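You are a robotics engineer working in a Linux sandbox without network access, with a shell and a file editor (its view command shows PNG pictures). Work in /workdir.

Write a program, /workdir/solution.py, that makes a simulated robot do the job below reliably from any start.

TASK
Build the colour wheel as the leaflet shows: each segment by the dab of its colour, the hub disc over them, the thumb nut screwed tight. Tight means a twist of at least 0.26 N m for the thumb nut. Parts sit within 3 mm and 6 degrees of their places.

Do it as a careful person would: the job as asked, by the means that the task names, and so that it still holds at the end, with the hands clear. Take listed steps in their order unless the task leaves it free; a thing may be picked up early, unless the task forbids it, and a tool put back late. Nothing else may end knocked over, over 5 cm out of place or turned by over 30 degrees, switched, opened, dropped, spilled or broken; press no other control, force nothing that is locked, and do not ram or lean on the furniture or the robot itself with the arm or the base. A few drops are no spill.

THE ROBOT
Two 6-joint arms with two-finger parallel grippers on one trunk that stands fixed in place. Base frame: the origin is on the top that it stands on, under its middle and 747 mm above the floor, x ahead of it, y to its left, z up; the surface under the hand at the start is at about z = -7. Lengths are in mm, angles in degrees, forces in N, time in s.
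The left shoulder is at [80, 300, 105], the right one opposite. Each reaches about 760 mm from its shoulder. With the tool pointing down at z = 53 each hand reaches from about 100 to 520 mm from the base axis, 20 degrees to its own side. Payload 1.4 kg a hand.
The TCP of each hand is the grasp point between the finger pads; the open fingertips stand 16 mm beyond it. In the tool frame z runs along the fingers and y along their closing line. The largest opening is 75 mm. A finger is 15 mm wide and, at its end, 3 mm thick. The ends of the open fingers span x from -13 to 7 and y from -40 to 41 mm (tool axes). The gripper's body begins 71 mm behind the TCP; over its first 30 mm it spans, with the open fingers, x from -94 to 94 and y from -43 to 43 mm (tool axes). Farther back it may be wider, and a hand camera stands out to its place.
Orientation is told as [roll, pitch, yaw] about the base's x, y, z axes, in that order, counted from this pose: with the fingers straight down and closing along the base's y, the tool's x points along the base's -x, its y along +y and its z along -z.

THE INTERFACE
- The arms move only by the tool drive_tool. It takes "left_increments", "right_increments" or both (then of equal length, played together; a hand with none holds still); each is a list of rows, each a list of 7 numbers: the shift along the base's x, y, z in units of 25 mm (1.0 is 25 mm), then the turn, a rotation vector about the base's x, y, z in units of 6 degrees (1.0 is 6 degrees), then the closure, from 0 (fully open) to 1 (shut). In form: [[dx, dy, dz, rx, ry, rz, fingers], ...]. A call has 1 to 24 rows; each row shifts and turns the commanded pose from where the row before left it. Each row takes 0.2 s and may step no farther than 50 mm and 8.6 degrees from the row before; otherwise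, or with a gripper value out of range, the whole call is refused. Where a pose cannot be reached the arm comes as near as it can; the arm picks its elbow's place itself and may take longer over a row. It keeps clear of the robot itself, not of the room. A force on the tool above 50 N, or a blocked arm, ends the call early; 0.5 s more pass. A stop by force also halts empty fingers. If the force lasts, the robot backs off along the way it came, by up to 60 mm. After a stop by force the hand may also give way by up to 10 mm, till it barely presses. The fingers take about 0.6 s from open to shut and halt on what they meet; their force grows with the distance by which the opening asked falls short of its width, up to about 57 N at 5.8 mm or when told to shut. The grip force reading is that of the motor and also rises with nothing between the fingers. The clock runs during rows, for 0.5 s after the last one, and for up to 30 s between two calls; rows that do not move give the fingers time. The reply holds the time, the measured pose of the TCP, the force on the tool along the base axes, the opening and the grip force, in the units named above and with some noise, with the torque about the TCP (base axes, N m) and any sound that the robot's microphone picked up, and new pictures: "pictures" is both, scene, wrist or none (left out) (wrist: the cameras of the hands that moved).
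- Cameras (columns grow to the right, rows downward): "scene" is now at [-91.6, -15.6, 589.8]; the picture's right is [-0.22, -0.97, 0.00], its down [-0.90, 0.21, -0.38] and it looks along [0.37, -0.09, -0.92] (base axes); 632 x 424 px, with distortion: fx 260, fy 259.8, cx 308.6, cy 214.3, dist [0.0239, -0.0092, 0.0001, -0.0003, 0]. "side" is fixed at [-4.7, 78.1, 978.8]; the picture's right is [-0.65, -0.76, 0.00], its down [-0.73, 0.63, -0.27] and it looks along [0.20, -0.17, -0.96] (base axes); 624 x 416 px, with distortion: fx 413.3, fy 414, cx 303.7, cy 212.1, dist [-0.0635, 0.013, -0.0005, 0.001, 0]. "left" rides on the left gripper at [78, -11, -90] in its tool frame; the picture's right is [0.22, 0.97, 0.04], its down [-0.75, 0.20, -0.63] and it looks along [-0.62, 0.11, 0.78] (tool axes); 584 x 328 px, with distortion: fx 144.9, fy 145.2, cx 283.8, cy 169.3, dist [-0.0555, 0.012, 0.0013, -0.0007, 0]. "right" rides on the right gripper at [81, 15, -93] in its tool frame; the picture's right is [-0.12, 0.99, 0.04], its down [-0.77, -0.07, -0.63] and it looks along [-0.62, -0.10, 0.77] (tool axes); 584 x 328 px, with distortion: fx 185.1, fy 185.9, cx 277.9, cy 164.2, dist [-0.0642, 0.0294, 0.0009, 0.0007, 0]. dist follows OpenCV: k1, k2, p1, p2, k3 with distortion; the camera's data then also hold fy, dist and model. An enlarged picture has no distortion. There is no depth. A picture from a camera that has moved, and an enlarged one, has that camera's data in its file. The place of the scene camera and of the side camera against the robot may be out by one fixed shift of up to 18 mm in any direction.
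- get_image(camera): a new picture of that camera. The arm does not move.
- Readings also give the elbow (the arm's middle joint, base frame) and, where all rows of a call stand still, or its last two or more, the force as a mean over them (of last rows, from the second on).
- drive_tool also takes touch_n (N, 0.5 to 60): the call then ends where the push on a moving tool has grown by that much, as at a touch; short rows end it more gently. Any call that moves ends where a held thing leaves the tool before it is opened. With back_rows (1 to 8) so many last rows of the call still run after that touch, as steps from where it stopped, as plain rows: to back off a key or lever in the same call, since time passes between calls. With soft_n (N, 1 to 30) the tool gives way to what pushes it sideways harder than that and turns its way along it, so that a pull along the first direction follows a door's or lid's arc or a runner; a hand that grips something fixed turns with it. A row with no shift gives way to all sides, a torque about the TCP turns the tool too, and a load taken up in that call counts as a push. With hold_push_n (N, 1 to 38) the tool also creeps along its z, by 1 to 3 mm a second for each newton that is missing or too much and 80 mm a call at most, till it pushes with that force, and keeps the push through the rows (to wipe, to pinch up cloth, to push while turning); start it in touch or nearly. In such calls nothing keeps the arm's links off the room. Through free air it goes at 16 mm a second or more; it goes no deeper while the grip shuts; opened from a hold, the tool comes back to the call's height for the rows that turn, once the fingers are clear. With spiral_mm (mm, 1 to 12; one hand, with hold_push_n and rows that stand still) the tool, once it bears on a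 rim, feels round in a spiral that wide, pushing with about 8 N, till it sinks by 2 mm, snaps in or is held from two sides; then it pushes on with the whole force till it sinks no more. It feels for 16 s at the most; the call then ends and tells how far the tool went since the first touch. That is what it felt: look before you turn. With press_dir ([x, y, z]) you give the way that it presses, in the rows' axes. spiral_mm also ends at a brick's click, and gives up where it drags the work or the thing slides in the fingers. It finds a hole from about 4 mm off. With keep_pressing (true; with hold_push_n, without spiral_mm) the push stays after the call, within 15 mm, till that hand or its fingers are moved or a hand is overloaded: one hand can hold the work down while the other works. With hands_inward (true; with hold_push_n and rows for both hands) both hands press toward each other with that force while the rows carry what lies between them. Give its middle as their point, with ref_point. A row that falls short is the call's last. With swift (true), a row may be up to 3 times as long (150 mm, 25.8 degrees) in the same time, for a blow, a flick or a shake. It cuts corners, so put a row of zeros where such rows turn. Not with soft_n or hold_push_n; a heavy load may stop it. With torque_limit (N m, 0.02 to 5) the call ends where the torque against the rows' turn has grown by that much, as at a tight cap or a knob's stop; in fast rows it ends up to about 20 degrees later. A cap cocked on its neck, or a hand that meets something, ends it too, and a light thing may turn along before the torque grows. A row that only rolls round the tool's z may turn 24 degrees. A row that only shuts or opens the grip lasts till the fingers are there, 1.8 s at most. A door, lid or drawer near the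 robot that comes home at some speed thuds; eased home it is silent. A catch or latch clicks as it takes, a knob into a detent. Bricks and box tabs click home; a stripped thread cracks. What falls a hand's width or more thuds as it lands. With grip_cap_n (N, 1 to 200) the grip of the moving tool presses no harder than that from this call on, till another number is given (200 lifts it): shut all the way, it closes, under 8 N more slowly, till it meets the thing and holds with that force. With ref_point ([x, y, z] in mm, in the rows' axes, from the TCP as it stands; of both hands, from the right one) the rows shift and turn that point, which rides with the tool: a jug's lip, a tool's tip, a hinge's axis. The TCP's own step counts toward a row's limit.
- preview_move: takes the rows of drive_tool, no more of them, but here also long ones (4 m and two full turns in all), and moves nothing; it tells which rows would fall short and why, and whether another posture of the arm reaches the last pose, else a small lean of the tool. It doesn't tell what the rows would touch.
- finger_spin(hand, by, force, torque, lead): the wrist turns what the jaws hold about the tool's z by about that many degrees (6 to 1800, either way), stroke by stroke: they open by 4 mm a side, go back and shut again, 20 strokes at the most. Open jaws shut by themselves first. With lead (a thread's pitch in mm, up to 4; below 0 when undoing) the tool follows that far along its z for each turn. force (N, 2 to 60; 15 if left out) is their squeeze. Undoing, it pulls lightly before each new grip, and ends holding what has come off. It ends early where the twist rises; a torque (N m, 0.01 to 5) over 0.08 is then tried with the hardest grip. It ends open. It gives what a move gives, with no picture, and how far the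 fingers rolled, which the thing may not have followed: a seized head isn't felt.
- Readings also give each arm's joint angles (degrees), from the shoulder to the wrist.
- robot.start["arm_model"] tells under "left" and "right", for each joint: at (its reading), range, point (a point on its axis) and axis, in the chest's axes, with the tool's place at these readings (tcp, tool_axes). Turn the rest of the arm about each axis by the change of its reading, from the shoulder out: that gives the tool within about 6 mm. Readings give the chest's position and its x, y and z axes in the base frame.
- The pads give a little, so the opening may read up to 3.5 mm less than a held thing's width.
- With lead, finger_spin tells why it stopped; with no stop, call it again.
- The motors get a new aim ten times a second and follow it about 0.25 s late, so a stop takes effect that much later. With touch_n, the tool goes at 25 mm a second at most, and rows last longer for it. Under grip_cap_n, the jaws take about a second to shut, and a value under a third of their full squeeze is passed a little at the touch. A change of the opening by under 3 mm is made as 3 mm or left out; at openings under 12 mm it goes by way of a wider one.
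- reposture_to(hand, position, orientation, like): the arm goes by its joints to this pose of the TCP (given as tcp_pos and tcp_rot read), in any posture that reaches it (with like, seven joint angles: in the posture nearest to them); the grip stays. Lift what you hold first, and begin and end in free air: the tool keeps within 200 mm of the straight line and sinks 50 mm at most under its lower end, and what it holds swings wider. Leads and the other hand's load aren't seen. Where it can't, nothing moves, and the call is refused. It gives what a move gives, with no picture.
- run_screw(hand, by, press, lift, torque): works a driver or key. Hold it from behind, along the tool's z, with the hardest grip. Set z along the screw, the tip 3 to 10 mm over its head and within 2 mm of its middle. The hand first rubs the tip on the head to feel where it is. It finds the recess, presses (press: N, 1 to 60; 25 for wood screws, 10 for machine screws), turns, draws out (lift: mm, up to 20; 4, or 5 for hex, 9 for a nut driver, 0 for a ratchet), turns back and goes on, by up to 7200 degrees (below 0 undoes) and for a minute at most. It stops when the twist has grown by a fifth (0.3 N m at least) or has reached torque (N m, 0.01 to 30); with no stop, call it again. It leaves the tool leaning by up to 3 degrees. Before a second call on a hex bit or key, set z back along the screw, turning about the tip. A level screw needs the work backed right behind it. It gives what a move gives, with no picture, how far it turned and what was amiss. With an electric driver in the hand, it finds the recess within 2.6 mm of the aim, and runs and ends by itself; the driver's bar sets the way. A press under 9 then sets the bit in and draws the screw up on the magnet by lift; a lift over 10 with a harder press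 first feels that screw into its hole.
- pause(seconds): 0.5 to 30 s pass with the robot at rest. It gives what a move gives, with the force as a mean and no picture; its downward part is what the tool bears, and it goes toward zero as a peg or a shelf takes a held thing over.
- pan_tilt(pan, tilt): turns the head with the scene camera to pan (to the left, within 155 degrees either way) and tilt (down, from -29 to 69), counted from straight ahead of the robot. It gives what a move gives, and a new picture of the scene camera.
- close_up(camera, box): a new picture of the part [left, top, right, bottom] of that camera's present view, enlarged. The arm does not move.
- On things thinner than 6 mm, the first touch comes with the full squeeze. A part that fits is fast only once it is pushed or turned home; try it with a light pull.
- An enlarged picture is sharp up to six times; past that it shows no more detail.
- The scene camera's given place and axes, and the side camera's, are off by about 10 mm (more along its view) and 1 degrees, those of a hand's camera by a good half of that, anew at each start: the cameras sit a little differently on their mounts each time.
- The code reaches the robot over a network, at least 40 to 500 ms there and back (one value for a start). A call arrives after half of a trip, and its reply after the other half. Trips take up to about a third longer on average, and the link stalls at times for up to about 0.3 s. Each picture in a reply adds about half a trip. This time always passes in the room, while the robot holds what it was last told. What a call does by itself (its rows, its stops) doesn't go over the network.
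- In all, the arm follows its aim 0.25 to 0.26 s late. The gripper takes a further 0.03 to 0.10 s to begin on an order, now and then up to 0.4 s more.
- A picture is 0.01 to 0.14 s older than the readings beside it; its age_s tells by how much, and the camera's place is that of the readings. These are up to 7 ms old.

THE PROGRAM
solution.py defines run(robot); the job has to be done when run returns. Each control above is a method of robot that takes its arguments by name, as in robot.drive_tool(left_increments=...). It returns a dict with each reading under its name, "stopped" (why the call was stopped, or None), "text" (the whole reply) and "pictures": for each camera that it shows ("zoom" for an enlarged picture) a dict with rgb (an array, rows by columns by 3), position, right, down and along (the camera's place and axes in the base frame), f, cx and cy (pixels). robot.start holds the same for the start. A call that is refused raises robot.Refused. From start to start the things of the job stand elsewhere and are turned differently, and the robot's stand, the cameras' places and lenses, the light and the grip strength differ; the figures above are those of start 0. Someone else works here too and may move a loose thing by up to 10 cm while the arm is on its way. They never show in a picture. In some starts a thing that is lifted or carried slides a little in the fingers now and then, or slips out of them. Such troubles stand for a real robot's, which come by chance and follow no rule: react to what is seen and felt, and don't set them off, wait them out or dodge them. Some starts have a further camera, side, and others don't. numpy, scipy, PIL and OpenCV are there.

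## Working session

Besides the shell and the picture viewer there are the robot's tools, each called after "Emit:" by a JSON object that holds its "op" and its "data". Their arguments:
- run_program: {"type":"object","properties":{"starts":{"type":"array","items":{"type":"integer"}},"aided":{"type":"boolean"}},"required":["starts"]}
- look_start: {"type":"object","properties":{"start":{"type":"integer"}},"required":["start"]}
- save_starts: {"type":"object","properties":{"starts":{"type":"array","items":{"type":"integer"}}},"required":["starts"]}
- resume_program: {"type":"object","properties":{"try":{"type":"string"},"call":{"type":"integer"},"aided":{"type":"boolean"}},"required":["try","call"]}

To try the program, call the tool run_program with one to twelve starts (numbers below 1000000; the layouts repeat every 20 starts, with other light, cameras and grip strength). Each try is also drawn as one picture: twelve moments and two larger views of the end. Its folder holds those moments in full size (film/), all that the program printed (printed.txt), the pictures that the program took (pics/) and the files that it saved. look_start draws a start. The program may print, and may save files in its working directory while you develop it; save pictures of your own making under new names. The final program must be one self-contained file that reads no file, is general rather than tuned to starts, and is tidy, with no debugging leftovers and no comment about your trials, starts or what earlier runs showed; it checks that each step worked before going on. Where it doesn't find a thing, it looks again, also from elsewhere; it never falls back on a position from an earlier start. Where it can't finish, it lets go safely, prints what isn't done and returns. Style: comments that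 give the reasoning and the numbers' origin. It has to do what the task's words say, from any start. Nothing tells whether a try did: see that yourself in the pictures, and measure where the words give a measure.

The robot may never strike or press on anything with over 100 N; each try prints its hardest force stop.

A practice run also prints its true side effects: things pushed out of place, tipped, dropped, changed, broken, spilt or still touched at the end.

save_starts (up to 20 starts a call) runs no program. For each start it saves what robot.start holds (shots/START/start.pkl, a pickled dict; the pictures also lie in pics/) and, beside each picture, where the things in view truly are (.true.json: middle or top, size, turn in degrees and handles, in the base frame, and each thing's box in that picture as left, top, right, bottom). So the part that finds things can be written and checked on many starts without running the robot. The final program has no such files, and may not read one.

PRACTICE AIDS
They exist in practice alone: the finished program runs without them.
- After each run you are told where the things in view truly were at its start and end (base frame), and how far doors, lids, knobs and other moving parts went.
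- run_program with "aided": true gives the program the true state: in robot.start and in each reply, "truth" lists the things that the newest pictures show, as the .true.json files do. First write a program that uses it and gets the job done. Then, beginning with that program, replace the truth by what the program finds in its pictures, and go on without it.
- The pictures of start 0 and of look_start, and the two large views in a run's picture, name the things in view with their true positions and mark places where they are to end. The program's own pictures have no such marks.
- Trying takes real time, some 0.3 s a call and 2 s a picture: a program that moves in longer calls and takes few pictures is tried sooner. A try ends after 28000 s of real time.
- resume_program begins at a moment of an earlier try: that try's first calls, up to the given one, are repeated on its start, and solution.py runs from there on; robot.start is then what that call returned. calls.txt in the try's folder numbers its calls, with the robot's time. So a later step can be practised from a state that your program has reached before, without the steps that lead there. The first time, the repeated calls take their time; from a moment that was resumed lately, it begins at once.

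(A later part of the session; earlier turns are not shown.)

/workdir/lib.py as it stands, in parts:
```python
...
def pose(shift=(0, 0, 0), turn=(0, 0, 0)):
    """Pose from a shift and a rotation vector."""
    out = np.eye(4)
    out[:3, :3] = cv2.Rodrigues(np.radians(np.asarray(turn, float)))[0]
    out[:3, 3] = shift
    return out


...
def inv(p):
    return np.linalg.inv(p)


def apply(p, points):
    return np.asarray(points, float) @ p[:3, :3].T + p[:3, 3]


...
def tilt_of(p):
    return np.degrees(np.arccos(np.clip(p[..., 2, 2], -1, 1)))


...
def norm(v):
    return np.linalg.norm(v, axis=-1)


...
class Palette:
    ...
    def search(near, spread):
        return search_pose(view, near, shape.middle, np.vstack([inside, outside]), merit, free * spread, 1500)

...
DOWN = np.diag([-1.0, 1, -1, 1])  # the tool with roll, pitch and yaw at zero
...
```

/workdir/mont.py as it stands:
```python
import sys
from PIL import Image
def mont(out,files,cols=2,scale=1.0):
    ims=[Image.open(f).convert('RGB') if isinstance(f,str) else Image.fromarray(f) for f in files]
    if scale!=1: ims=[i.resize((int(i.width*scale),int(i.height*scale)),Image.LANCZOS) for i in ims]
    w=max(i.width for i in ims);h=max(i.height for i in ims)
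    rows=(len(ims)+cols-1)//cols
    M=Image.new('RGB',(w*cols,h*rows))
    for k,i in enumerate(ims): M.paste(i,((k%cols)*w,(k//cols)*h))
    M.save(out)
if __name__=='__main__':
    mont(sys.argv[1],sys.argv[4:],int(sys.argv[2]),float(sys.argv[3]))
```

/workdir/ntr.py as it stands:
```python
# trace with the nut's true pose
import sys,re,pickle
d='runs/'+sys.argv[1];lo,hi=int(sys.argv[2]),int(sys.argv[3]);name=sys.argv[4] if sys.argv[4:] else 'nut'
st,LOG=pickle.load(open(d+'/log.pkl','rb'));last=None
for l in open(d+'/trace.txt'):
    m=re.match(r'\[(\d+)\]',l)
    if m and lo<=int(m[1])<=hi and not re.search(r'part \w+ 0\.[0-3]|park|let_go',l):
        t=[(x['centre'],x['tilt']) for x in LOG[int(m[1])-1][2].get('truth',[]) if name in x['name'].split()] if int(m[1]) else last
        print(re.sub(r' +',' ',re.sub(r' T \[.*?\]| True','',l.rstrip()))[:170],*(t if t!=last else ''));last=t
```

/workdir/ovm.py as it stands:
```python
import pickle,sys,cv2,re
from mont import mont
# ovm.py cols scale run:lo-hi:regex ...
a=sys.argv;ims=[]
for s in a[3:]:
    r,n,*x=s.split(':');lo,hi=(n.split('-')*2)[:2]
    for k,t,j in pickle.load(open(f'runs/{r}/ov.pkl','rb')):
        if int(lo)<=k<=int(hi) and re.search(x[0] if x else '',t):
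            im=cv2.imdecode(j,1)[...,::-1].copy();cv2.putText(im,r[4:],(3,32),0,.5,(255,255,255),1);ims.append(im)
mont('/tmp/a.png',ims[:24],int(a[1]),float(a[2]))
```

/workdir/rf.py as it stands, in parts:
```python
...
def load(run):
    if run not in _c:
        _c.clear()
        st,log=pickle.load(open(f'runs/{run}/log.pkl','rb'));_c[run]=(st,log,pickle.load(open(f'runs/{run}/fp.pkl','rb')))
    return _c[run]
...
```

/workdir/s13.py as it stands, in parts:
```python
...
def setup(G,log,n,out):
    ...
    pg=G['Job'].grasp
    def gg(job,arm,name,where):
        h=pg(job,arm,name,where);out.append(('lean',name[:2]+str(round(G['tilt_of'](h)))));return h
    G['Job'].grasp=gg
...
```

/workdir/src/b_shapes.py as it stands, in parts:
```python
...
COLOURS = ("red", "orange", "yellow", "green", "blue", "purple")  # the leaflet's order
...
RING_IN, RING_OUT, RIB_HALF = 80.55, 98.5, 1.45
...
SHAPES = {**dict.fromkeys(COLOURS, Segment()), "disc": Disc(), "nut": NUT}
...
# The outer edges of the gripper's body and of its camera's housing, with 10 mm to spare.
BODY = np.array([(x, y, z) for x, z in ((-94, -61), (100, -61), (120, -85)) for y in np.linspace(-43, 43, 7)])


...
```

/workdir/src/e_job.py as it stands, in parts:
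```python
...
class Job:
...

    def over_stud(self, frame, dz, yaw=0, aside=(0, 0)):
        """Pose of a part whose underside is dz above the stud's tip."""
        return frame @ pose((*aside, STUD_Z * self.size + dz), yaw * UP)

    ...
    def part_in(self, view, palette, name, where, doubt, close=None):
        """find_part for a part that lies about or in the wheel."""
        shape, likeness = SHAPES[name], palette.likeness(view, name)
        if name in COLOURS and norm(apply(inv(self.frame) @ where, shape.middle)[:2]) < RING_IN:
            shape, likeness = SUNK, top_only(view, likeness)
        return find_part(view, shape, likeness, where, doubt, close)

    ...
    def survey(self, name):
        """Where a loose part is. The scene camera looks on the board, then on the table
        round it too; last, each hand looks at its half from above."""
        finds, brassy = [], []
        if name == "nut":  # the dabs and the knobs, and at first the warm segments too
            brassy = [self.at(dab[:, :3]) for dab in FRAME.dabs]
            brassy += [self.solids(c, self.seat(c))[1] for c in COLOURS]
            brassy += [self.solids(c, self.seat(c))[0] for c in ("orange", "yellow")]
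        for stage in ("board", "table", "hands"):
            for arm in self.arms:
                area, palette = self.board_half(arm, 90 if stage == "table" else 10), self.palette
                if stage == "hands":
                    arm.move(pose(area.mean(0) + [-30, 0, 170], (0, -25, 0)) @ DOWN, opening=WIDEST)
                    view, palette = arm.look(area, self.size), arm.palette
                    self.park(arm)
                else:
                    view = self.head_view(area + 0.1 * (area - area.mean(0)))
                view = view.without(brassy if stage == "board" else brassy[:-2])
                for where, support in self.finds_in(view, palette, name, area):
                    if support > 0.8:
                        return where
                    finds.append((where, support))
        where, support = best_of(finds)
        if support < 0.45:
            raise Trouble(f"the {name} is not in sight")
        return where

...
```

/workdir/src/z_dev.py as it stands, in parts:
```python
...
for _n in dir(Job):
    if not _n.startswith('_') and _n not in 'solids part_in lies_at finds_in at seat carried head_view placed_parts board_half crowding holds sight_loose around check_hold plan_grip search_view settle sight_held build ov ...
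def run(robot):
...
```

```bash
cd /workdir && python ntr.py 022_start78 262 270 | tail -14; echo; python ntr.py 022_start81 266 272 | tail -12;  python ntr.py 022_start81 297 305 | tail -22; rm -f /tmp/a.png; python ovm.py 4 0.55 022_start78:269-269:Nut 022_start78:284-284:Nut 022_start78:314-314:Nut 022_start81:271-271:Nut 022_start81:286-286:Nut 022_start81:301-303:Nut 022_start83:271-271:Nut
```

```text
[264] part Nut 0.63 [ 35.3 -35.5 17.6][-2.3 -0.8 -0.6] from start [-1.2 -2.1 0.1] [-2.3 -0.8 -1.1]
[264] part Nut 0.41 [ 6.5 -44.5 28.6][ 4.1 -5.3 0.6] from start [ 2.4 -5.1 0.1] [ 4.1 -5.3 0.1]
[264] part Nut 0.49 [ 0.1 -31.8 38.6][-3.2 5.1 1.1] from start [4.7 1.4 0.1] [-3.2 5.1 0.7]
[264] part Nut 0.44 [ 13.1 -54.8 17.5][ 0.4 -1.5 0.3] from start [ 2.5 -5.9 -0. ] [ 0.3 -1.5 -0.2]
[265] move r 1 [-3.3 0.1 2.2] [ 0.4 0.1 -0.3] F [ 0.1 -1.3 -0.6] op 74.7 0.1 q46 [76. 51.]
[267] move r 2 [ 1.7 -1.1 -1.5] [-0.1 0.1 0.3] F [0.6 0.1 0.4] op 74.7 0.1 q46 [ 82. -15.]
[267] part Nut 0.72 [ 11.8 -37.6 28.6][2.9 0.6 2.5] from start [ 1.8 -4.4 0. ] [2.9 0.6 2. ]
[267] part Nut 0.80 [ 4.2 -42. 38.6][ 5.2 -0.1 2.9] from start [ 0.8 -5.4 0.1] [ 5.2 -0.1 2.5]
[267] attempt nut left
[267] inspect nut left
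[268] move l 2 [ 2.1 -3.2 2.4] [-2.3 -1.4 -0. ] F [ 0.5 -0.3 0.5] op 47.7 0.0 q46 [84. 19.]
[269] TROUBLE in inspect the nut is not where it seemed to be
[269] TROUBLE in attempt the nut is not where it seemed to be
[270] move l 0 F [ 0.1 -0.4 0.4] op 47.7 0.0 q46 [84. 19.]

[269] part Nut 0.60 [ 8.4 -67.9 28.5][ 2.7 -1.5 4.5] from start [ 1.9 2.9 -0. ] [ 2.6 -1.6 -0. ]
[269] part Nut 0.64 [ 2.6 -70.1 38.4][ 3.5 -1.2 4.8] from start [ 2.7 3.6 -0. ] [ 3.4 -1.3 0.3]
[269] part Nut 0.62 [ 14.7 -65.5 17.5][ 1.5 -0.8 4.3] from start [ 1.1 2. -0. ] [ 1.4 -0.9 -0.2]
[269] part Nut 0.63 [ 10.5 -41.1 28.5][1.7 6.1 1.1] from start [ 0.7 -6.3 -0. ] [ 1.9 6. -3.4]
[269] part Nut 0.68 [ 4.4 -47.4 38.4][-1.3 6.6 2.6] from start [ 1.3 -6.9 -0.1] [-1. 6.6 -1.9]
[269] part Nut 0.63 [ 18.5 -35.1 17.5][0.7 0.7 5.3] from start [-0. -5.7 0. ] [0.8 0.7 0.8]
[269] attempt nut right
[269] inspect nut right
[270] move r 2 [ 1.2 -0.9 5. ] [ 0.5 -0.3 -0. ] F [-0.8 0.3 0.4] op 48.1 0.1 q46 [ 77. -38.]
[271] TROUBLE in inspect the nut is not where it seemed to be
[271] TROUBLE in attempt the nut is not where it seemed to be
[272] move r 0 F [1.1 0.4 0.9] op 48.1 0.1 q46 [ 77. -38.]
[297] move r 1 [-1.4 -0.6 1.5] [ 0.5 0.1 -0.1] F [-0.1 0. 0.8] op 74.7 0.0 q46 [70. 19.] ([311.0, -260.0, 29.0], 81)
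[299] move r 2 [-0.1 0.2 -5.1] [-0.3 0. -0. ] F [-1.8 -0.2 -3.2] op 74.7 0.1 q46 [ 81. -10.]
[299] part Nut 0.58 [ 16.9 -184. -0.1][-0. 0. 4.5] from start [ 7.9 -5.6 -0.1] [-0. 0. -0.]
[299] part Nut 0.69 [ 11. -41.1 28.5][1.2 5. 0.6] from start [ 1.8 -5.3 -0. ] [ 1.4 5. -3.9]
[299] part Nut 0.68 [ 4.9 -47.3 38.4][-1.6 5.5 3.1] from start [ 2.4 -5.8 -0.1] [-1.3 5.5 -1.4]
[299] part Nut 0.48 [ 18.5 -30.2 17.6][0.9 1.2 4.6] from start [1.5 0. 0.1] [1. 1.2 0.1]
[299] part Nut 0.62 [ 10.2 -66.9 28.7][ 6. -6.6 4.5] from start [3.2 2.6 0.1] [ 5.8 -6.9 0. ]
[299] part Nut 0.57 [ 5.1 -69.4 38.7][ 6.1 -11.2 4.6] from start [3.6 3.3 0. ] [ 5.7 -11.4 0.1]
[299] part Nut 0.53 [ 15. -65.6 17.5][ 1.8 -0.8 4.2] from start [ 2. 1.3 -0. ] [ 1.7 -0.9 -0.3]
[299] attempt nut right
[299] inspect nut right
[300] move r 2 [ 1.1 -0.4 5.7] [ 0.4 -0.2 -0.3] F [ 0.5 -0.1 1.1] op 48.1 0.0 q46 [71. 1.]
[301] part Nut 0.55 [ 20.6 -180.2 -4.6][-0. 0.1 4.6] from start [ 4.1 0.9 -4.5] [-0.1 0.1 -0. ]
[301] stand_up right
[301] grasp nut right
[302] move r 3 [-1.3 1.4 3.3] [-0.1 -0. 0. ] F [ 0.3 -1. 5.9] op 47.7 0.1 q46 [ 70. -50.]
[303] part Nut 0.98 [ 16.5 -191.2 11.1][-81.3 5.9 6.1] from start [-0.9 1.3 0.1] [-0. -0. 0.]
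[304] move r 1 [0.1 0.4 6.9] [-0. -0.1 0.1] F [ 1.5 -0.5 8.5] op 47.7 0.0 q46 [ 69. -50.]
[304] TROUBLE in grasp the fingers don't get to the nut
[304] TROUBLE in stand_up the fingers don't get to the nut
[304] TROUBLE in attempt the fingers don't get to the nut
[305] move r 0 F [ 0.5 -1.2 7.8] op 47.7 0.0 q46 [ 69. -50.]
```

View /tmp/a.png

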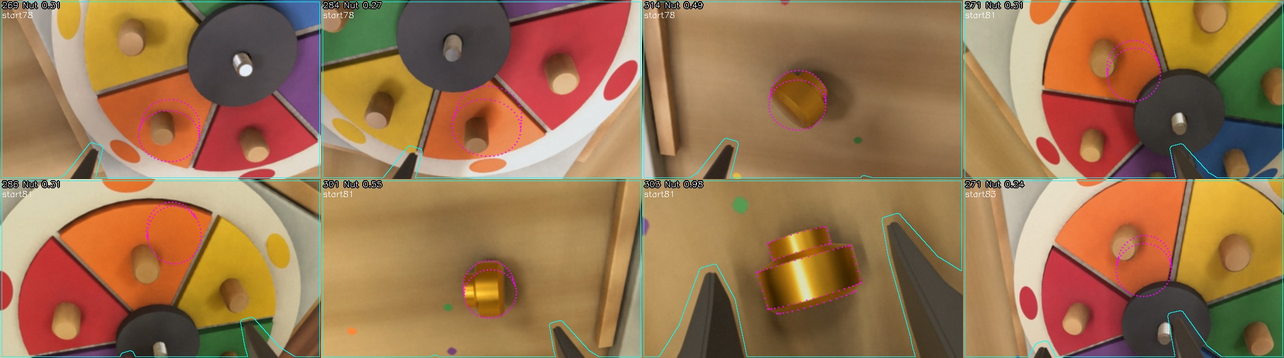

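```bash
cd /workdir && cat > s16.py <<'E'
# survey finds of the nut: support of true and false ones, on and off the wheel
import sys,glob,re,pickle,numpy as np,collections
np.set_printoptions(precision=2,suppress=True,linewidth=200)
R=collections.defaultdict(list)
for d in sorted(glob.glob(f'runs/{sys.argv[1]}_*')):
    st,LOG=pickle.load(open(d+'/log.pkl','rb'))
    def truth(n,name):
        for i in range(min(n,len(LOG))-1,-2,-1):
            for x in (LOG[i][2] if i>=0 else st).get('truth',[]):
                if name in x['name'].split() and ('frame'==name or 'wheel' not in x['name']): return x
    f=truth(5,'frame');a=np.radians(f['yaw']+90);M=np.array([[np.cos(a),np.sin(a),0],[-np.sin(a),np.cos(a),0],[0,0,1]])
    on=False;cur={}
    for l in open(d+'/trace.txt'):
        if 'survey nut' in l: on=True;cur={}
        elif re.search('attempt|grasp',l):
            on=False
            for k,v in cur.items():R[k].append(v)
            cur={}
        m=re.match(r'\[(\d+)\] +part Nut (\S+) \[(.*?)\]',l)
        if m and on:
            x=truth(int(m[1]),'nut');t=M@(np.array(x['centre'])-f['centre']);p=np.array(m[3].split(),float)
            ok=np.linalg.norm((t-p)[:2])<16;cam=LOG[int(m[1])-1][1]['camera']=='scene'
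            k=('true' if ok else 'false','wheel' if np.hypot(*p[:2])<100 else 'off','scene' if cam else 'hand',(x['tilt']>30)+(x['tilt']>150) if ok else 0)
            cur[k]=max(cur.get(k,0),float(m[2]))
for k in sorted(R):print(k,len(R[k]),np.percentile(R[k],[0,10,50,90,100]))
E
python s16.py 022; python - <<'E'
from lib import *
import pickle
np.set_printoptions(precision=0,suppress=True,linewidth=200)
st,LOG=pickle.load(open('runs/022_start81/log.pkl','rb'))
f=[t for t in st['truth'] if 'frame' in t['name']][0];F=pose((*f['centre'][:2],f['foot_top_z'][0]),(0,0,f['yaw']+90))
for n in (302,304,320,322,353,355):
    r=LOG[n-1][2]
    p=inv(F)@pose(r['right_tcp_pos'],Rotation.from_euler('xyz',r['right_tcp_rot'],degrees=True).as_rotvec(degrees=True))@DOWN
    print(n,p[:3,3],round(tilt_of(p@DOWN)),apply(p,[(-94,-43,-71),(-94,43,-71),(100,0,-71),(120,0,-95),(0,0,-150)]).round().astype(int).tolist(),r['right_force'],r['right_wrist_torque'])
E
```

```text
302 [  17. -174.   32.] 30 [[60, -57, 45], [-26, -57, 47], [19, -225, 144], [20, -230, 174], [20, -98, 161]] [0.3, -1.0, 5.9] [0.7, 0.18, -0.13]
304 [  17. -174.   31.] 30 [[60, -57, 44], [-26, -57, 46], [20, -224, 143], [20, -230, 173], [20, -98, 161]] [1.5, -0.5, 8.5] [1.08, 0.33, -0.19]
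320 [  19. -174.   32.] 30 [[63, -57, 45], [-23, -57, 47], [21, -224, 143], [21, -230, 174], [22, -98, 161]] [1.2, -0.2, 5.0] [0.67, 0.15, -0.12]
322 [  20. -173.   30.] 30 [[63, -56, 44], [-23, -56, 46], [22, -224, 142], [22, -229, 173], [22, -98, 160]] [3.6, 1.2, 10.2] [1.32, 0.4, -0.27]
353 [  16. -176.   26.] 10 [[-25, -257, 113], [61, -256, 111], [17, -65, 79], [17, -42, 99], [19, -150, 174]] [-0.5, -0.4, 0.4] [0.01, 0.02, 0.0]
355 [  14. -176.   20.] 10 [[-27, -256, 107], [59, -256, 106], [15, -65, 73], [15, -41, 93], [17, -149, 168]] [1.0, -0.2, 0.7] [-0.02, 0.05, 0.01]Traceback (most recent call last):
  File "/workdir/s16.py", line 22, in <module>
    ok=np.linalg.norm((t-p)[:2])<16;cam=LOG[int(m[1])-1][1]['camera']=='scene'
                                        ~~~~~~~~~~~~~~~~~~~^^^^^^^^^^
KeyError: 'camera'
```

```bash
cd /workdir && sed -i "s/\[1\]\['camera'\]=='scene'/[1].get('camera')=='scene'/" s16.py && python s16.py 022
```

```text
('false', 'off', 'scene', 0) 52 [0.   0.   0.   0.35 0.41]
('false', 'wheel', 'hand', 0) 21 [0.67 0.72 0.77 0.83 0.85]
('false', 'wheel', 'scene', 0) 23 [0.52 0.56 0.62 0.67 0.7 ]
('true', 'off', 'hand', 1) 15 [0.45 0.52 0.6  0.75 0.86]
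('true', 'off', 'scene', 0) 24 [0.88 0.91 0.94 0.97 0.99]
('true', 'off', 'scene', 1) 17 [0.58 0.65 0.66 0.79 0.84]
('true', 'off', 'scene', 2) 6 [0.89 0.91 0.95 0.99 1.  ]
('true', 'wheel', 'hand', 0) 3 [0.8  0.81 0.84 0.93 0.95]
('true', 'wheel', 'scene', 0) 9 [0.58 0.64 0.82 0.94 0.97]
('true', 'wheel', 'scene', 1) 2 [0.67 0.67 0.69 0.7  0.7 ]
```

```bash
cd /workdir && python - <<'E'
def sub(f,a,b):
    s=open('src/'+f).read(); assert s.count(a)==1,(f,a,s.count(a)); open('src/'+f,'w').write(s.replace(a,b))
sub('b_shapes.py','''BODY = np.array([(x, y, z) for x, z in ((-94, -61), (100, -61), (120, -85)) for y in np.linspace(-43, 43, 7)])
''','''BODY = np.array([(x, y, z) for x, z in ((-104, -78), (-94, -61), (100, -61), (120, -85))
                 for y in np.linspace(-43, 43, 7)])
''')
sub('e_job.py','''        if name in COLOURS and norm(apply(inv(self.frame) @ where, shape.middle)[:2]) < RING_IN:
''','''        if name in COLOURS and self.in_wheel(name, where):
''')
sub('e_job.py','''    def over_stud(self''','''    def in_wheel(self, name, where):
        return norm(apply(inv(self.frame) @ where, SHAPES[name].middle)[:2]) < RING_IN

    def over_stud(self''')
sub('e_job.py','''                    if support > 0.8:
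                        return where
''','''                    # A nut on its side fits poorly, but off the wheel nothing else looks like it.
                    if support > (0.55 if name == "nut" and not self.in_wheel(name, where) else 0.8):
                        return where
''')
sub('z_dev.py',"carry_to effort'","carry_to effort in_wheel'")
E
sed -i 's/def gg(job,arm,name,where):/def gg(job,arm,name,where,grip):/; s/h=pg(job,arm,name,where);/h=pg(job,arm,name,where,grip);/' s13.py; cat replay.py; sh build.sh dev
```

```text
# replay a run offline with its own solution, with hooks
import pickle,numpy as np
np.set_printoptions(precision=1,suppress=True,linewidth=200)
def replay(run,setup):
    src=open(f'runs/{run}/solution.py').read().split('# ======== development only')[0]
    G={'say':lambda *a:None,'p6':lambda p:0,'print':lambda *a:None};exec(src,G)
    st,log=pickle.load(open(f'runs/{run}/log.pkl','rb'));n=[0]
    class Fake:
        start=st;Refused=KeyError
        def __getattr__(s,k):
            def f(**kw):
                assert log[n[0]][0]==k,(n,k);n[0]+=1;return log[n[0]-1][2]
            return f
    out=[];setup(G,log,n,out);G['run'](Fake());return out
```

Emit:
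{"op": "run_program", "data": {"starts": [85,86,87,88,89,90,92,93,94,95,96,67], "aided": true}}

```text
start 85: the program ran to its end; ended at 542 s after 325 calls; force stops 0; side effects: none; picture: runs/023_start85/film.png
truly, at the start (base frame, mm): red segment middle [227.0, 201.0, 30.0], turned -107.0 degrees; orange segment middle [359.0, 160.0, 30.0], turned -116.0 degrees; yellow segment middle [259.0, 279.0, 30.0], turned -161.0 degrees; green segment middle [359.0, -133.0, 30.0], turned -133.0 degrees; blue segment middle [313.0, -231.0, 30.0], turned 122.0 degrees; purple segment middle [239.0, -159.0, 30.0], turned -44.0 degrees; hub disc middle [389.0, 258.0, 27.0], turned -87.0 degrees; thumb nut middle [398.0, -205.0, 25.0], turned -137.0 degrees; water cup middle [667.0, 349.0, 48.0], turned 96.0 degrees; colour wheel work board middle [321.0, 9.0, 13.0], turned -87.0 degrees; colour wheel frame middle [293.0, 8.0, 40.0], turned -87.0 degrees; colour wheel leaflet middle [603.0, 31.0, 123.0], turned -97.0 degrees; teal t-shirt middle [603.0, -650.0, 34.0], its own corners (two of the hem, then the upper outer ends) [[525.0, -658.0, 3.0], [596.0, -647.0, 3.0], [657.0, -746.0, 3.0], [545.0, -576.0, 3.0]], the middle of its top edge [688.0, -669.0, 7.0], 20% lying open; wash basket middle [601.0, -660.0, 40.0], turned -87.0 degrees
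truly, at the end (base frame, mm): red segment middle [338.0, 9.0, 47.0], turned -89.0 degrees; orange segment middle [317.0, -30.0, 47.0], turned -149.0 degrees; yellow segment middle [272.0, -31.0, 47.0], turned 151.0 degrees; green segment middle [249.0, 7.0, 47.0], turned 92.0 degrees; blue segment middle [270.0, 46.0, 47.0], turned 31.0 degrees; purple segment middle [315.0, 47.0, 47.0], turned -29.0 degrees; hub disc middle [293.0, 7.0, 49.0], turned -115.0 degrees; thumb nut middle [293.0, 8.0, 62.0], turned -78.0 degrees; colour wheel frame middle [293.0, 8.0, 40.0], turned -89.0 degrees; colour wheel work board middle [321.0, 9.0, 13.0], turned -87.0 degrees; folded teal t-shirt middle [179.0, -738.0, 28.0], turned -86.0 degrees; folded teal t-shirt middle [189.0, -733.0, 7.0], turned -89.0 degrees

start 86: the program ran to its end; ended at 593 s after 323 calls; force stops 0; side effects: none; picture: runs/023_start86/film.png
truly, at the start (base frame, mm): red segment middle [371.0, 103.0, 26.0], turned -180.0 degrees; orange segment middle [201.0, -189.0, 26.0], turned 180.0 degrees; yellow segment middle [299.0, -223.0, 26.0], turned 91.0 degrees; green segment middle [300.0, 221.0, 26.0], turned -95.0 degrees; blue segment middle [235.0, 122.0, 26.0], turned 23.0 degrees; purple segment middle [203.0, -282.0, 26.0], turned -115.0 degrees; hub disc middle [402.0, 196.0, 23.0], turned 146.0 degrees; thumb nut middle [331.0, -301.0, 22.0], turned -133.0 degrees; colour wheel leaflet middle [568.0, -159.0, 120.0], turned -99.0 degrees; round wax brush middle [645.0, 161.0, 72.0], turned -18.0 degrees; colour wheel work board middle [293.0, -42.0, 9.0], turned -97.0 degrees; colour wheel frame middle [265.0, -38.0, 36.0], turned -97.0 degrees
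truly, at the end (base frame, mm): red segment middle [310.0, -44.0, 43.0], turned -98.0 degrees; orange segment middle [282.0, -79.0, 43.0], turned -158.0 degrees; yellow segment middle [237.0, -73.0, 43.0], turned 142.0 degrees; green segment middle [221.0, -32.0, 43.0], turned 82.0 degrees; blue segment middle [249.0, 4.0, 43.0], turned 22.0 degrees; purple segment middle [294.0, -2.0, 43.0], turned -38.0 degrees; hub disc middle [265.0, -38.0, 45.0], turned 105.0 degrees; thumb nut middle [265.0, -38.0, 59.0], turned 138.0 degrees; colour wheel frame middle [265.0, -38.0, 36.0], turned -98.0 degrees; colour wheel work board middle [293.0, -42.0, 9.0], turned -97.0 degrees; colour wheel leaflet middle [568.0, -159.0, 120.0], turned -99.0 degrees

start 87: the program ran to its end; ended at 576 s after 337 calls; force stops 0; side effects: none; picture: runs/023_start87/film.png
truly, at the start (base frame, mm): red segment middle [239.0, -154.0, 30.0], turned 93.0 degrees; orange segment middle [372.0, -166.0, 30.0], turned -167.0 degrees; yellow segment middle [361.0, 195.0, 30.0], turned 141.0 degrees; green segment middle [225.0, 205.0, 30.0], turned 177.0 degrees; blue segment middle [245.0, 286.0, 30.0], turned -6.0 degrees; purple segment middle [282.0, -266.0, 30.0], turned -67.0 degrees; hub disc middle [381.0, 287.0, 26.0], turned -39.0 degrees; thumb nut middle [423.0, -219.0, 25.0], turned 13.0 degrees; colour wheel work board middle [315.0, 23.0, 12.0], turned -86.0 degrees; colour wheel frame middle [286.0, 21.0, 40.0], turned -86.0 degrees; colour wheel leaflet middle [597.0, 48.0, 118.0], turned -93.0 degrees; round wax brush middle [108.0, 497.0, 74.0], turned 127.0 degrees; teal t-shirt middle [611.0, -629.0, 32.0], its own corners (two of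 the hem, then the upper outer ends) [[533.0, -639.0, 1.0], [604.0, -626.0, 1.0], [667.0, -725.0, 1.0], [552.0, -556.0, 1.0]], the middle of its top edge [697.0, -647.0, 5.0], 20% lying open; wash basket middle [609.0, -639.0, 38.0], turned -86.0 degrees
truly, at the end (base frame, mm): red segment middle [333.0, 24.0, 47.0], turned -87.0 degrees; orange segment middle [310.0, -18.0, 47.0], turned -147.0 degrees; yellow segment middle [264.0, -20.0, 47.0], turned 153.0 degrees; green segment middle [239.0, 19.0, 47.0], turned 93.0 degrees; blue segment middle [260.0, 61.0, 47.0], turned 32.0 degrees; purple segment middle [308.0, 63.0, 47.0], turned -28.0 degrees; hub disc middle [286.0, 22.0, 49.0], turned -70.0 degrees; thumb nut middle [286.0, 21.0, 63.0], turned 56.0 degrees; round wax brush middle [108.0, 497.0, 74.0], turned 127.0 degrees; colour wheel frame middle [286.0, 21.0, 40.0], turned -87.0 degrees; colour wheel work board middle [315.0, 23.0, 12.0], turned -86.0 degrees; folded teal t-shirt middle [189.0, -726.0, 26.0], turned -85.0 degrees; folded teal t-shirt middle [198.0, -722.0, 5.0], turned -88.0 degrees

start 88: the program ran to its end; ended at 547 s after 308 calls; force stops 0; side effects: none; picture: runs/023_start88/film.png
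truly, at the start (base frame, mm): red segment middle [294.0, 300.0, 32.0], turned -56.0 degrees; orange segment middle [224.0, 238.0, 32.0], turned -89.0 degrees; yellow segment middle [356.0, 220.0, 32.0], turned 99.0 degrees; green segment middle [240.0, -235.0, 32.0], turned -39.0 degrees; blue segment middle [193.0, -102.0, 32.0], turned -153.0 degrees; purple segment middle [330.0, -145.0, 32.0], turned 69.0 degrees; hub disc middle [411.0, 286.0, 29.0], turned -158.0 degrees; thumb nut middle [324.0, -202.0, 27.0], turned 117.0 degrees; round wax brush middle [567.0, -340.0, 77.0], turned 141.0 degrees; teal paint pot middle [654.0, 348.0, 64.0], turned 91.0 degrees; colour wheel work board middle [302.0, 43.0, 14.0], turned -96.0 degrees; colour wheel frame middle [273.0, 46.0, 42.0], turned -96.0 degrees; colour wheel leaflet middle [576.0, 4.0, 123.0], turned -91.0 degrees; teal t-shirt middle [479.0, -651.0, 35.0], its own corners (two of the hem, then the upper outer ends) [[399.0, -647.0, 4.0], [472.0, -647.0, 4.0], [517.0, -755.0, 4.0], [433.0, -569.0, 4.0]], the middle of its top edge [559.0, -683.0, 8.0], 20% lying open; wash basket middle [475.0, -660.0, 42.0], turned -96.0 degrees
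truly, at the end (base frame, mm): red segment middle [318.0, 40.0, 49.0], turned -97.0 degrees; orange segment middle [290.0, 4.0, 49.0], turned -158.0 degrees; yellow segment middle [245.0, 10.0, 49.0], turned 142.0 degrees; green segment middle [228.0, 52.0, 49.0], turned 82.0 degrees; blue segment middle [256.0, 89.0, 49.0], turned 22.0 degrees; purple segment middle [301.0, 82.0, 49.0], turned -38.0 degrees; hub disc middle [273.0, 46.0, 51.0], turned 157.0 degrees; thumb nut middle [273.0, 46.0, 65.0], turned 171.0 degrees; colour wheel frame middle [273.0, 46.0, 42.0], turned -98.0 degrees; round wax brush middle [567.0, -340.0, 77.0], turned 141.0 degrees; colour wheel work board middle [302.0, 43.0, 14.0], turned -96.0 degrees; folded teal t-shirt middle [45.0, -673.0, 29.0], turned -95.0 degrees; folded teal t-shirt middle [56.0, -670.0, 8.0], turned -98.0 degrees; teal t-shirt middle [479.0, -651.0, 35.0], its own corners (two of the hem, then the upper outer ends) [[399.0, -647.0, 4.0], [472.0, -647.0, 4.0], [517.0, -755.0, 4.0], [433.0, -569.0, 4.0]], the middle of its top edge [559.0, -683.0, 8.0], 20% lying open; wash basket middle [475.0, -660.0, 42.0], turned -96.0 degrees; teal paint pot middle [654.0, 348.0, 64.0], turned 91.0 degrees

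start 89: the program ran to its end; ended at 499 s after 306 calls; force stops 0; side effects: none; picture: runs/023_start89/film.png
truly, at the start (base frame, mm): red segment middle [245.0, -95.0, 33.0], turned -124.0 degrees; orange segment middle [393.0, 214.0, 33.0], turned -13.0 degrees; yellow segment middle [294.0, -236.0, 33.0], turned 73.0 degrees; green segment middle [305.0, 340.0, 33.0], turned 112.0 degrees; blue segment middle [385.0, -121.0, 33.0], turned 50.0 degrees; purple segment middle [254.0, 214.0, 33.0], turned -139.0 degrees; hub disc middle [438.0, 303.0, 29.0], turned 60.0 degrees; thumb nut middle [411.0, -184.0, 28.0], turned 166.0 degrees; colour wheel frame middle [313.0, 52.0, 43.0], turned -93.0 degrees; colour wheel work board middle [342.0, 50.0, 15.0], turned -93.0 degrees; colour wheel leaflet middle [624.0, 79.0, 123.0], turned -99.0 degrees; teal t-shirt middle [558.0, -633.0, 35.0], its own corners (two of the hem, then the upper outer ends) [[479.0, -633.0, 4.0], [551.0, -629.0, 4.0], [602.0, -734.0, 4.0], [508.0, -553.0, 4.0]], the middle of its top edge [641.0, -660.0, 8.0], 20% lying open; wash basket middle [555.0, -642.0, 41.0], turned -93.0 degrees
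truly, at the end (base frame, mm): red segment middle [358.0, 49.0, 50.0], turned -94.0 degrees; orange segment middle [332.0, 11.0, 50.0], turned -154.0 degrees; yellow segment middle [287.0, 14.0, 50.0], turned 146.0 degrees; green segment middle [265.0, 56.0, 50.0], turned 86.0 degrees; blue segment middle [292.0, 93.0, 50.0], turned 26.0 degrees; purple segment middle [338.0, 90.0, 50.0], turned -34.0 degrees; hub disc middle [313.0, 52.0, 52.0], turned 17.0 degrees; thumb nut middle [312.0, 52.0, 66.0], turned 105.0 degrees; colour wheel frame middle [312.0, 52.0, 43.0], turned -94.0 degrees; colour wheel work board middle [342.0, 51.0, 15.0], turned -93.0 degrees; folded teal t-shirt middle [127.0, -679.0, 29.0], turned -92.0 degrees; folded teal t-shirt middle [137.0, -675.0, 8.0], turned -94.0 degrees
Looking again: the yellow is not where it seemed to be.

start 90: the program ran to its end; ended at 549 s after 339 calls; force stops 0; side effects: none; picture: runs/023_start90/film.png
truly, at the start (base frame, mm): red segment middle [266.0, 239.0, 31.0], turned -141.0 degrees; orange segment middle [340.0, 143.0, 31.0], turned -102.0 degrees; yellow segment middle [339.0, -194.0, 31.0], turned -137.0 degrees; green segment middle [203.0, -200.0, 31.0], turned -103.0 degrees; blue segment middle [244.0, -287.0, 31.0], turned 70.0 degrees; purple segment middle [218.0, 166.0, 31.0], turned 176.0 degrees; hub disc middle [382.0, 232.0, 28.0], turned -49.0 degrees; thumb nut middle [354.0, -291.0, 26.0], turned 127.0 degrees; white paint pot middle [597.0, -315.0, 62.0], turned 67.0 degrees; colour wheel work board middle [294.0, -18.0, 13.0], turned -92.0 degrees; colour wheel frame middle [265.0, -17.0, 41.0], turned -92.0 degrees; colour wheel leaflet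 middle [582.0, 27.0, 120.0], turned -88.0 degrees; teal t-shirt middle [526.0, -696.0, 33.0], its own corners (two of the hem, then the upper outer ends) [[447.0, -698.0, 3.0], [520.0, -692.0, 3.0], [572.0, -796.0, 2.0], [474.0, -618.0, 2.0]], the middle of its top edge [609.0, -722.0, 6.0], 20% lying open; wash basket middle [523.0, -706.0, 38.0], turned -92.0 degrees
truly, at the end (base frame, mm): red segment middle [310.0, -20.0, 48.0], turned -93.0 degrees; orange segment middle [286.0, -58.0, 48.0], turned -153.0 degrees; yellow segment middle [240.0, -56.0, 48.0], turned 147.0 degrees; green segment middle [220.0, -15.0, 48.0], turned 87.0 degrees; blue segment middle [245.0, 23.0, 48.0], turned 27.0 degrees; purple segment middle [289.0, 21.0, 48.0], turned -33.0 degrees; hub disc middle [265.0, -17.0, 50.0], turned -90.0 degrees; thumb nut middle [265.0, -17.0, 64.0], turned 1.0 degrees; colour wheel frame middle [265.0, -17.0, 41.0], turned -93.0 degrees; colour wheel work board middle [294.0, -18.0, 13.0], turned -92.0 degrees; white paint pot middle [597.0, -315.0, 62.0], turned 67.0 degrees

start 92: the program ran to its end; ended at 567 s after 354 calls; force stops 0; side effects: none; picture: runs/023_start92/film.png
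truly, at the start (base frame, mm): red segment middle [328.0, 253.0, 30.0], turned 94.0 degrees; orange segment middle [380.0, 147.0, 30.0], turned -78.0 degrees; yellow segment middle [231.0, -152.0, 30.0], turned -150.0 degrees; green segment middle [263.0, -258.0, 30.0], turned -138.0 degrees; blue segment middle [357.0, -170.0, 30.0], turned 31.0 degrees; purple segment middle [279.0, 166.0, 30.0], turned -5.0 degrees; hub disc middle [430.0, 237.0, 27.0], turned 129.0 degrees; thumb nut middle [365.0, -269.0, 26.0], turned 130.0 degrees; water cup middle [409.0, -467.0, 47.0], turned -146.0 degrees; colour wheel leaflet middle [601.0, -96.0, 122.0], turned -87.0 degrees; colour wheel work board middle [328.0, -8.0, 13.0], turned -95.0 degrees; colour wheel frame middle [300.0, -5.0, 41.0], turned -95.0 degrees; teal t-shirt middle [525.0, -697.0, 33.0], its own corners (two of the hem, then the upper outer ends) [[446.0, -695.0, 2.0], [519.0, -693.0, 2.0], [566.0, -799.0, 2.0], [477.0, -616.0, 2.0]], the middle of its top edge [607.0, -726.0, 6.0], 20% lying open; wash basket middle [522.0, -706.0, 38.0], turned -95.0 degrees
truly, at the end (base frame, mm): red segment middle [345.0, -10.0, 47.0], turned -96.0 degrees; orange segment middle [319.0, -47.0, 47.0], turned -156.0 degrees; yellow segment middle [273.0, -43.0, 47.0], turned 144.0 degrees; green segment middle [255.0, -1.0, 47.0], turned 84.0 degrees; blue segment middle [282.0, 36.0, 47.0], turned 24.0 degrees; purple segment middle [326.0, 31.0, 47.0], turned -36.0 degrees; hub disc middle [299.0, -6.0, 49.0], turned 65.0 degrees; thumb nut middle [300.0, -5.0, 63.0], turned 50.0 degrees; water cup middle [409.0, -467.0, 47.0], turned -146.0 degrees; colour wheel frame middle [300.0, -5.0, 41.0],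 turned -96.0 degrees; colour wheel work board middle [328.0, -8.0, 13.0], turned -95.0 degrees; folded teal t-shirt middle [93.0, -731.0, 27.0], turned -93.0 degrees; folded teal t-shirt middle [103.0, -727.0, 6.0], turned -96.0 degrees
Looking again: stopped in row 7 (left hand): the held thing left the tool; the commanded pose is now the measured one.
Looking again: stopped in row 6 (left hand): the held thing left the tool; the commanded pose is now the measured one.

start 93: the program ran to its end; ended at 492 s after 318 calls; force stops 0; side effects: none; picture: runs/023_start93/film.png
truly, at the start (base frame, mm): red segment middle [368.0, -100.0, 28.0], turned -140.0 degrees; orange segment middle [404.0, 208.0, 28.0], turned 27.0 degrees; yellow segment middle [244.0, -135.0, 28.0], turned 99.0 degrees; green segment middle [322.0, 313.0, 28.0], turned 55.0 degrees; blue segment middle [273.0, 211.0, 28.0], turned 33.0 degrees; purple segment middle [284.0, -214.0, 28.0], turned 97.0 degrees; hub disc middle [432.0, 302.0, 24.0], turned 111.0 degrees; thumb nut middle [390.0, -208.0, 23.0], turned -142.0 degrees; water cup middle [580.0, -362.0, 44.0], turned -84.0 degrees; colour wheel leaflet middle [623.0, 139.0, 116.0], turned -102.0 degrees; colour wheel frame middle [308.0, 56.0, 38.0], turned -93.0 degrees; colour wheel work board middle [337.0, 54.0, 10.0], turned -93.0 degrees; teal t-shirt middle [551.0, -630.0, 30.0], its own corners (two of the hem, then the upper outer ends) [[472.0, -630.0, 0.0], [544.0, -626.0, 0.0], [595.0, -731.0, -1.0], [501.0, -550.0, -1.0]], the middle of its top edge [634.0, -657.0, 3.0], 20% lying open; wash basket middle [548.0, -639.0, 34.0], turned -93.0 degrees
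truly, at the end (base frame, mm): red segment middle [353.0, 53.0, 45.0], turned -94.0 degrees; orange segment middle [328.0, 15.0, 45.0], turned -154.0 degrees; yellow segment middle [281.0, 18.0, 45.0], turned 145.0 degrees; green segment middle [262.0, 60.0, 45.0], turned 86.0 degrees; blue segment middle [288.0, 98.0, 45.0], turned 25.0 degrees; purple segment middle [334.0, 94.0, 45.0], turned -35.0 degrees; hub disc middle [308.0, 56.0, 47.0], turned 97.0 degrees; thumb nut middle [308.0, 56.0, 60.0], turned -105.0 degrees; colour wheel frame middle [308.0, 56.0, 38.0], turned -94.0 degrees; colour wheel work board middle [337.0, 54.0, 10.0], turned -93.0 degrees; water cup middle [580.0, -362.0, 44.0], turned -84.0 degrees; folded teal t-shirt middle [120.0, -674.0, 24.0], turned -92.0 degrees; folded teal t-shirt middle [130.0, -671.0, 3.0], turned -95.0 degrees
Looking again: the red is not where it seemed to be.

start 94: the program ran to its end; ended at 560 s after 319 calls; force stops 0; side effects: none; picture: runs/023_start94/film.png
truly, at the start (base frame, mm): red segment middle [383.0, 146.0, 34.0], turned -107.0 degrees; orange segment middle [227.0, -194.0, 34.0], turned -95.0 degrees; yellow segment middle [266.0, 236.0, 34.0], turned -59.0 degrees; green segment middle [353.0, -223.0, 34.0], turned -59.0 degrees; blue segment middle [257.0, -313.0, 34.0], turned -55.0 degrees; purple segment middle [207.0, 169.0, 34.0], turned -158.0 degrees; hub disc middle [415.0, 232.0, 30.0], turned -167.0 degrees; thumb nut middle [391.0, -293.0, 29.0], turned -63.0 degrees; round wax brush middle [523.0, 408.0, 77.0], turned -9.0 degrees; teal paint pot middle [312.0, 492.0, 64.0], turned -91.0 degrees; colour wheel work board middle [315.0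, -24.0, 15.0], turned -93.0 degrees; colour wheel frame middle [285.0, -22.0, 44.0], turned -93.0 degrees; colour wheel leaflet middle [618.0, 80.0, 127.0], turned -88.0 degrees; white paint pot middle [95.0, -544.0, 64.0], turned 119.0 degrees; teal t-shirt middle [527.0, -709.0, 35.0], its own corners (two of the hem, then the upper outer ends) [[448.0, -708.0, 5.0], [521.0, -704.0, 5.0], [571.0, -810.0, 4.0], [477.0, -629.0, 4.0]], the middle of its top edge [610.0, -736.0, 8.0], 20% lying open; wash basket middle [524.0, -718.0, 44.0], turned -93.0 degrees
truly, at the end (base frame, mm): red segment middle [332.0, -26.0, 51.0], turned -95.0 degrees; orange segment middle [305.0, -65.0, 51.0], turned -155.0 degrees; yellow segment middle [259.0, -61.0, 51.0], turned 145.0 degrees; green segment middle [239.0, -19.0, 51.0], turned 85.0 degrees; blue segment middle [265.0, 20.0, 51.0], turned 25.0 degrees; purple segment middle [312.0, 17.0, 51.0], turned -35.0 degrees; hub disc middle [285.0, -22.0, 53.0], turned 91.0 degrees; thumb nut middle [285.0, -22.0, 67.0], turned 35.0 degrees; teal paint pot middle [312.0, 492.0, 64.0], turned -91.0 degrees; white paint pot middle [95.0, -544.0, 64.0], turned 119.0 degrees; round wax brush middle [523.0, 408.0, 77.0], turned -9.0 degrees; colour wheel frame middle [285.0, -22.0, 44.0], turned -95.0 degrees; colour wheel work board middle [315.0, -24.0, 15.0], turned -93.0 degrees; colour wheel leaflet middle [618.0, 80.0, 127.0], turned -88.0 degrees

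start 95: the program ran to its end; ended at 485 s after 306 calls; force stops 0; side effects: none; picture: runs/023_start95/film.png
truly, at the start (base frame, mm): red segment middle [216.0, -224.0, 30.0], turned 96.0 degrees; orange segment middle [264.0, -312.0, 30.0], turned -174.0 degrees; yellow segment middle [299.0, 252.0, 30.0], turned -126.0 degrees; green segment middle [219.0, 164.0, 30.0], turned -165.0 degrees; blue segment middle [347.0, 127.0, 30.0], turned -140.0 degrees; purple segment middle [348.0, -195.0, 30.0], turned -60.0 degrees; hub disc middle [409.0, 218.0, 26.0], turned 80.0 degrees; thumb nut middle [363.0, -308.0, 25.0], turned 91.0 degrees; water cup middle [240.0, 446.0, 46.0], turned 65.0 degrees; colour wheel work board middle [313.0, -33.0, 12.0], turned -93.0 degrees; colour wheel frame middle [284.0, -32.0, 40.0], turned -93.0 degrees; round wax brush middle [702.0, 289.0, 74.0], turned 141.0 degrees; colour wheel leaflet middle [614.0, -71.0, 126.0], turned -95.0 degrees; teal t-shirt middle [529.0, -717.0, 32.0], its own corners (two of the hem, then the upper outer ends) [[450.0, -717.0, 1.0], [522.0, -713.0, 1.0], [573.0, -818.0, 1.0], [478.0, -637.0, 1.0]], the middle of its top edge [611.0, -744.0, 5.0], 20% lying open
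truly, at the end (base frame, mm): red segment middle [330.0, -35.0, 47.0], turned -94.0 degrees; orange segment middle [304.0, -72.0, 47.0], turned -154.0 degrees; yellow segment middle [258.0, -69.0, 47.0], turned 146.0 degrees; green segment middle [238.0, -28.0, 47.0], turned 86.0 degrees; blue segment middle [264.0, 11.0, 47.0], turned 26.0 degrees; purple segment middle [310.0, 6.0, 47.0], turned -34.0 degrees; hub disc middle [284.0, -31.0, 49.0], turned 36.0 degrees; thumb nut middle [284.0, -31.0, 63.0], turned 62.0 degrees; water cup middle [240.0, 446.0, 46.0], turned 65.0 degrees; colour wheel frame middle [284.0, -31.0, 40.0], turned -94.0 degrees; colour wheel work board middle [313.0, -33.0, 12.0], turned -93.0 degrees

start 96: the program ran to its end; ended at 524 s after 312 calls; force stops 0; side effects: none; picture: runs/023_start96/film.png
truly, at the start (base frame, mm): red segment middle [376.0, 113.0, 32.0], turned 50.0 degrees; orange segment middle [315.0, 256.0, 32.0], turned 118.0 degrees; yellow segment middle [336.0, -213.0, 32.0], turned -103.0 degrees; green segment middle [222.0, -179.0, 32.0], turned 75.0 degrees; blue segment middle [250.0, 173.0, 32.0], turned 85.0 degrees; purple segment middle [265.0, -268.0, 32.0], turned 75.0 degrees; hub disc middle [425.0, 213.0, 29.0], turned -142.0 degrees; thumb nut middle [341.0, -282.0, 28.0], turned -146.0 degrees; round wax brush middle [496.0, 411.0, 78.0], turned -88.0 degrees; colour wheel leaflet middle [609.0, -125.0, 128.0], turned -95.0 degrees; white paint pot middle [612.0, -499.0, 64.0], turned -70.0 degrees; colour wheel work board middle [317.0, -26.0, 15.0], turned -96.0 degrees; colour wheel frame middle [289.0, -23.0, 42.0], turned -96.0 degrees; water cup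 middle [78.0, -512.0, 49.0], turned -177.0 degrees; teal t-shirt middle [493.0, -721.0, 35.0], its own corners (two of the hem, then the upper outer ends) [[414.0, -717.0, 5.0], [487.0, -717.0, 5.0], [531.0, -825.0, 4.0], [448.0, -638.0, 4.0]], the middle of its top edge [574.0, -753.0, 8.0], 20% lying open
truly, at the end (base frame, mm): red segment middle [334.0, -29.0, 49.0], turned -98.0 degrees; orange segment middle [307.0, -65.0, 49.0], turned -158.0 degrees; yellow segment middle [261.0, -59.0, 49.0], turned 142.0 degrees; green segment middle [244.0, -17.0, 49.0], turned 83.0 degrees; blue segment middle [272.0, 19.0, 49.0], turned 22.0 degrees; purple segment middle [317.0, 13.0, 49.0], turned -37.0 degrees; hub disc middle [290.0, -23.0, 51.0], turned 141.0 degrees; thumb nut middle [289.0, -23.0, 65.0], turned -167.0 degrees; water cup middle [78.0, -512.0, 49.0], turned -177.0 degrees; round wax brush middle [496.0, 411.0, 78.0], turned -88.0 degrees; colour wheel frame middle [289.0, -23.0, 42.0], turned -98.0 degrees; colour wheel work board middle [317.0, -26.0, 15.0], turned -96.0 degrees; white paint pot middle [612.0, -499.0, 64.0], turned -70.0 degrees; colour wheel leaflet middle [609.0, -125.0, 128.0], turned -95.0 degrees

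start 67: the program ran to its end; ended at 560 s after 329 calls; force stops 0; side effects: none; picture: runs/023_start67/film.png
truly, at the start (base frame, mm): red segment middle [239.0, -154.0, 30.0], turned 93.0 degrees; orange segment middle [372.0, -166.0, 30.0], turned -167.0 degrees; yellow segment middle [361.0, 195.0, 30.0], turned 141.0 degrees; green segment middle [225.0, 205.0, 30.0], turned 177.0 degrees; blue segment middle [245.0, 286.0, 30.0], turned -6.0 degrees; purple segment middle [282.0, -266.0, 30.0], turned -67.0 degrees; hub disc middle [381.0, 287.0, 26.0], turned -39.0 degrees; thumb nut middle [423.0, -219.0, 25.0], turned 13.0 degrees; colour wheel work board middle [315.0, 23.0, 12.0], turned -86.0 degrees; colour wheel frame middle [286.0, 21.0, 40.0], turned -86.0 degrees; colour wheel leaflet middle [597.0, 48.0, 118.0], turned -93.0 degrees; round wax brush middle [108.0, 497.0, 74.0], turned 127.0 degrees; teal t-shirt middle [611.0, -629.0, 32.0], its own corners (two of the hem, then the upper outer ends) [[533.0, -639.0, 1.0], [604.0, -626.0, 1.0], [667.0, -725.0, 1.0], [552.0, -556.0, 1.0]], the middle of its top edge [697.0, -647.0, 5.0], 20% lying open; wash basket middle [609.0, -639.0, 38.0], turned -86.0 degrees
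truly, at the end (base frame, mm): red segment middle [332.0, 23.0, 47.0], turned -87.0 degrees; orange segment middle [310.0, -18.0, 47.0], turned -148.0 degrees; yellow segment middle [264.0, -21.0, 47.0], turned 153.0 degrees; green segment middle [239.0, 19.0, 47.0], turned 93.0 degrees; blue segment middle [260.0, 61.0, 47.0], turned 33.0 degrees; purple segment middle [307.0, 63.0, 47.0], turned -27.0 degrees; hub disc middle [285.0, 22.0, 49.0], turned -59.0 degrees; thumb nut middle [286.0, 21.0, 63.0], turned 57.0 degrees; round wax brush middle [108.0, 497.0, 74.0], turned 127.0 degrees; colour wheel frame middle [286.0, 21.0, 40.0], turned -87.0 degrees; colour wheel work board middle [315.0, 23.0, 12.0], turned -86.0 degrees; folded teal t-shirt middle [189.0, -726.0, 26.0], turned -85.0 degrees; folded teal t-shirt middle [198.0, -722.0, 5.0], turned -88.0 degrees
```

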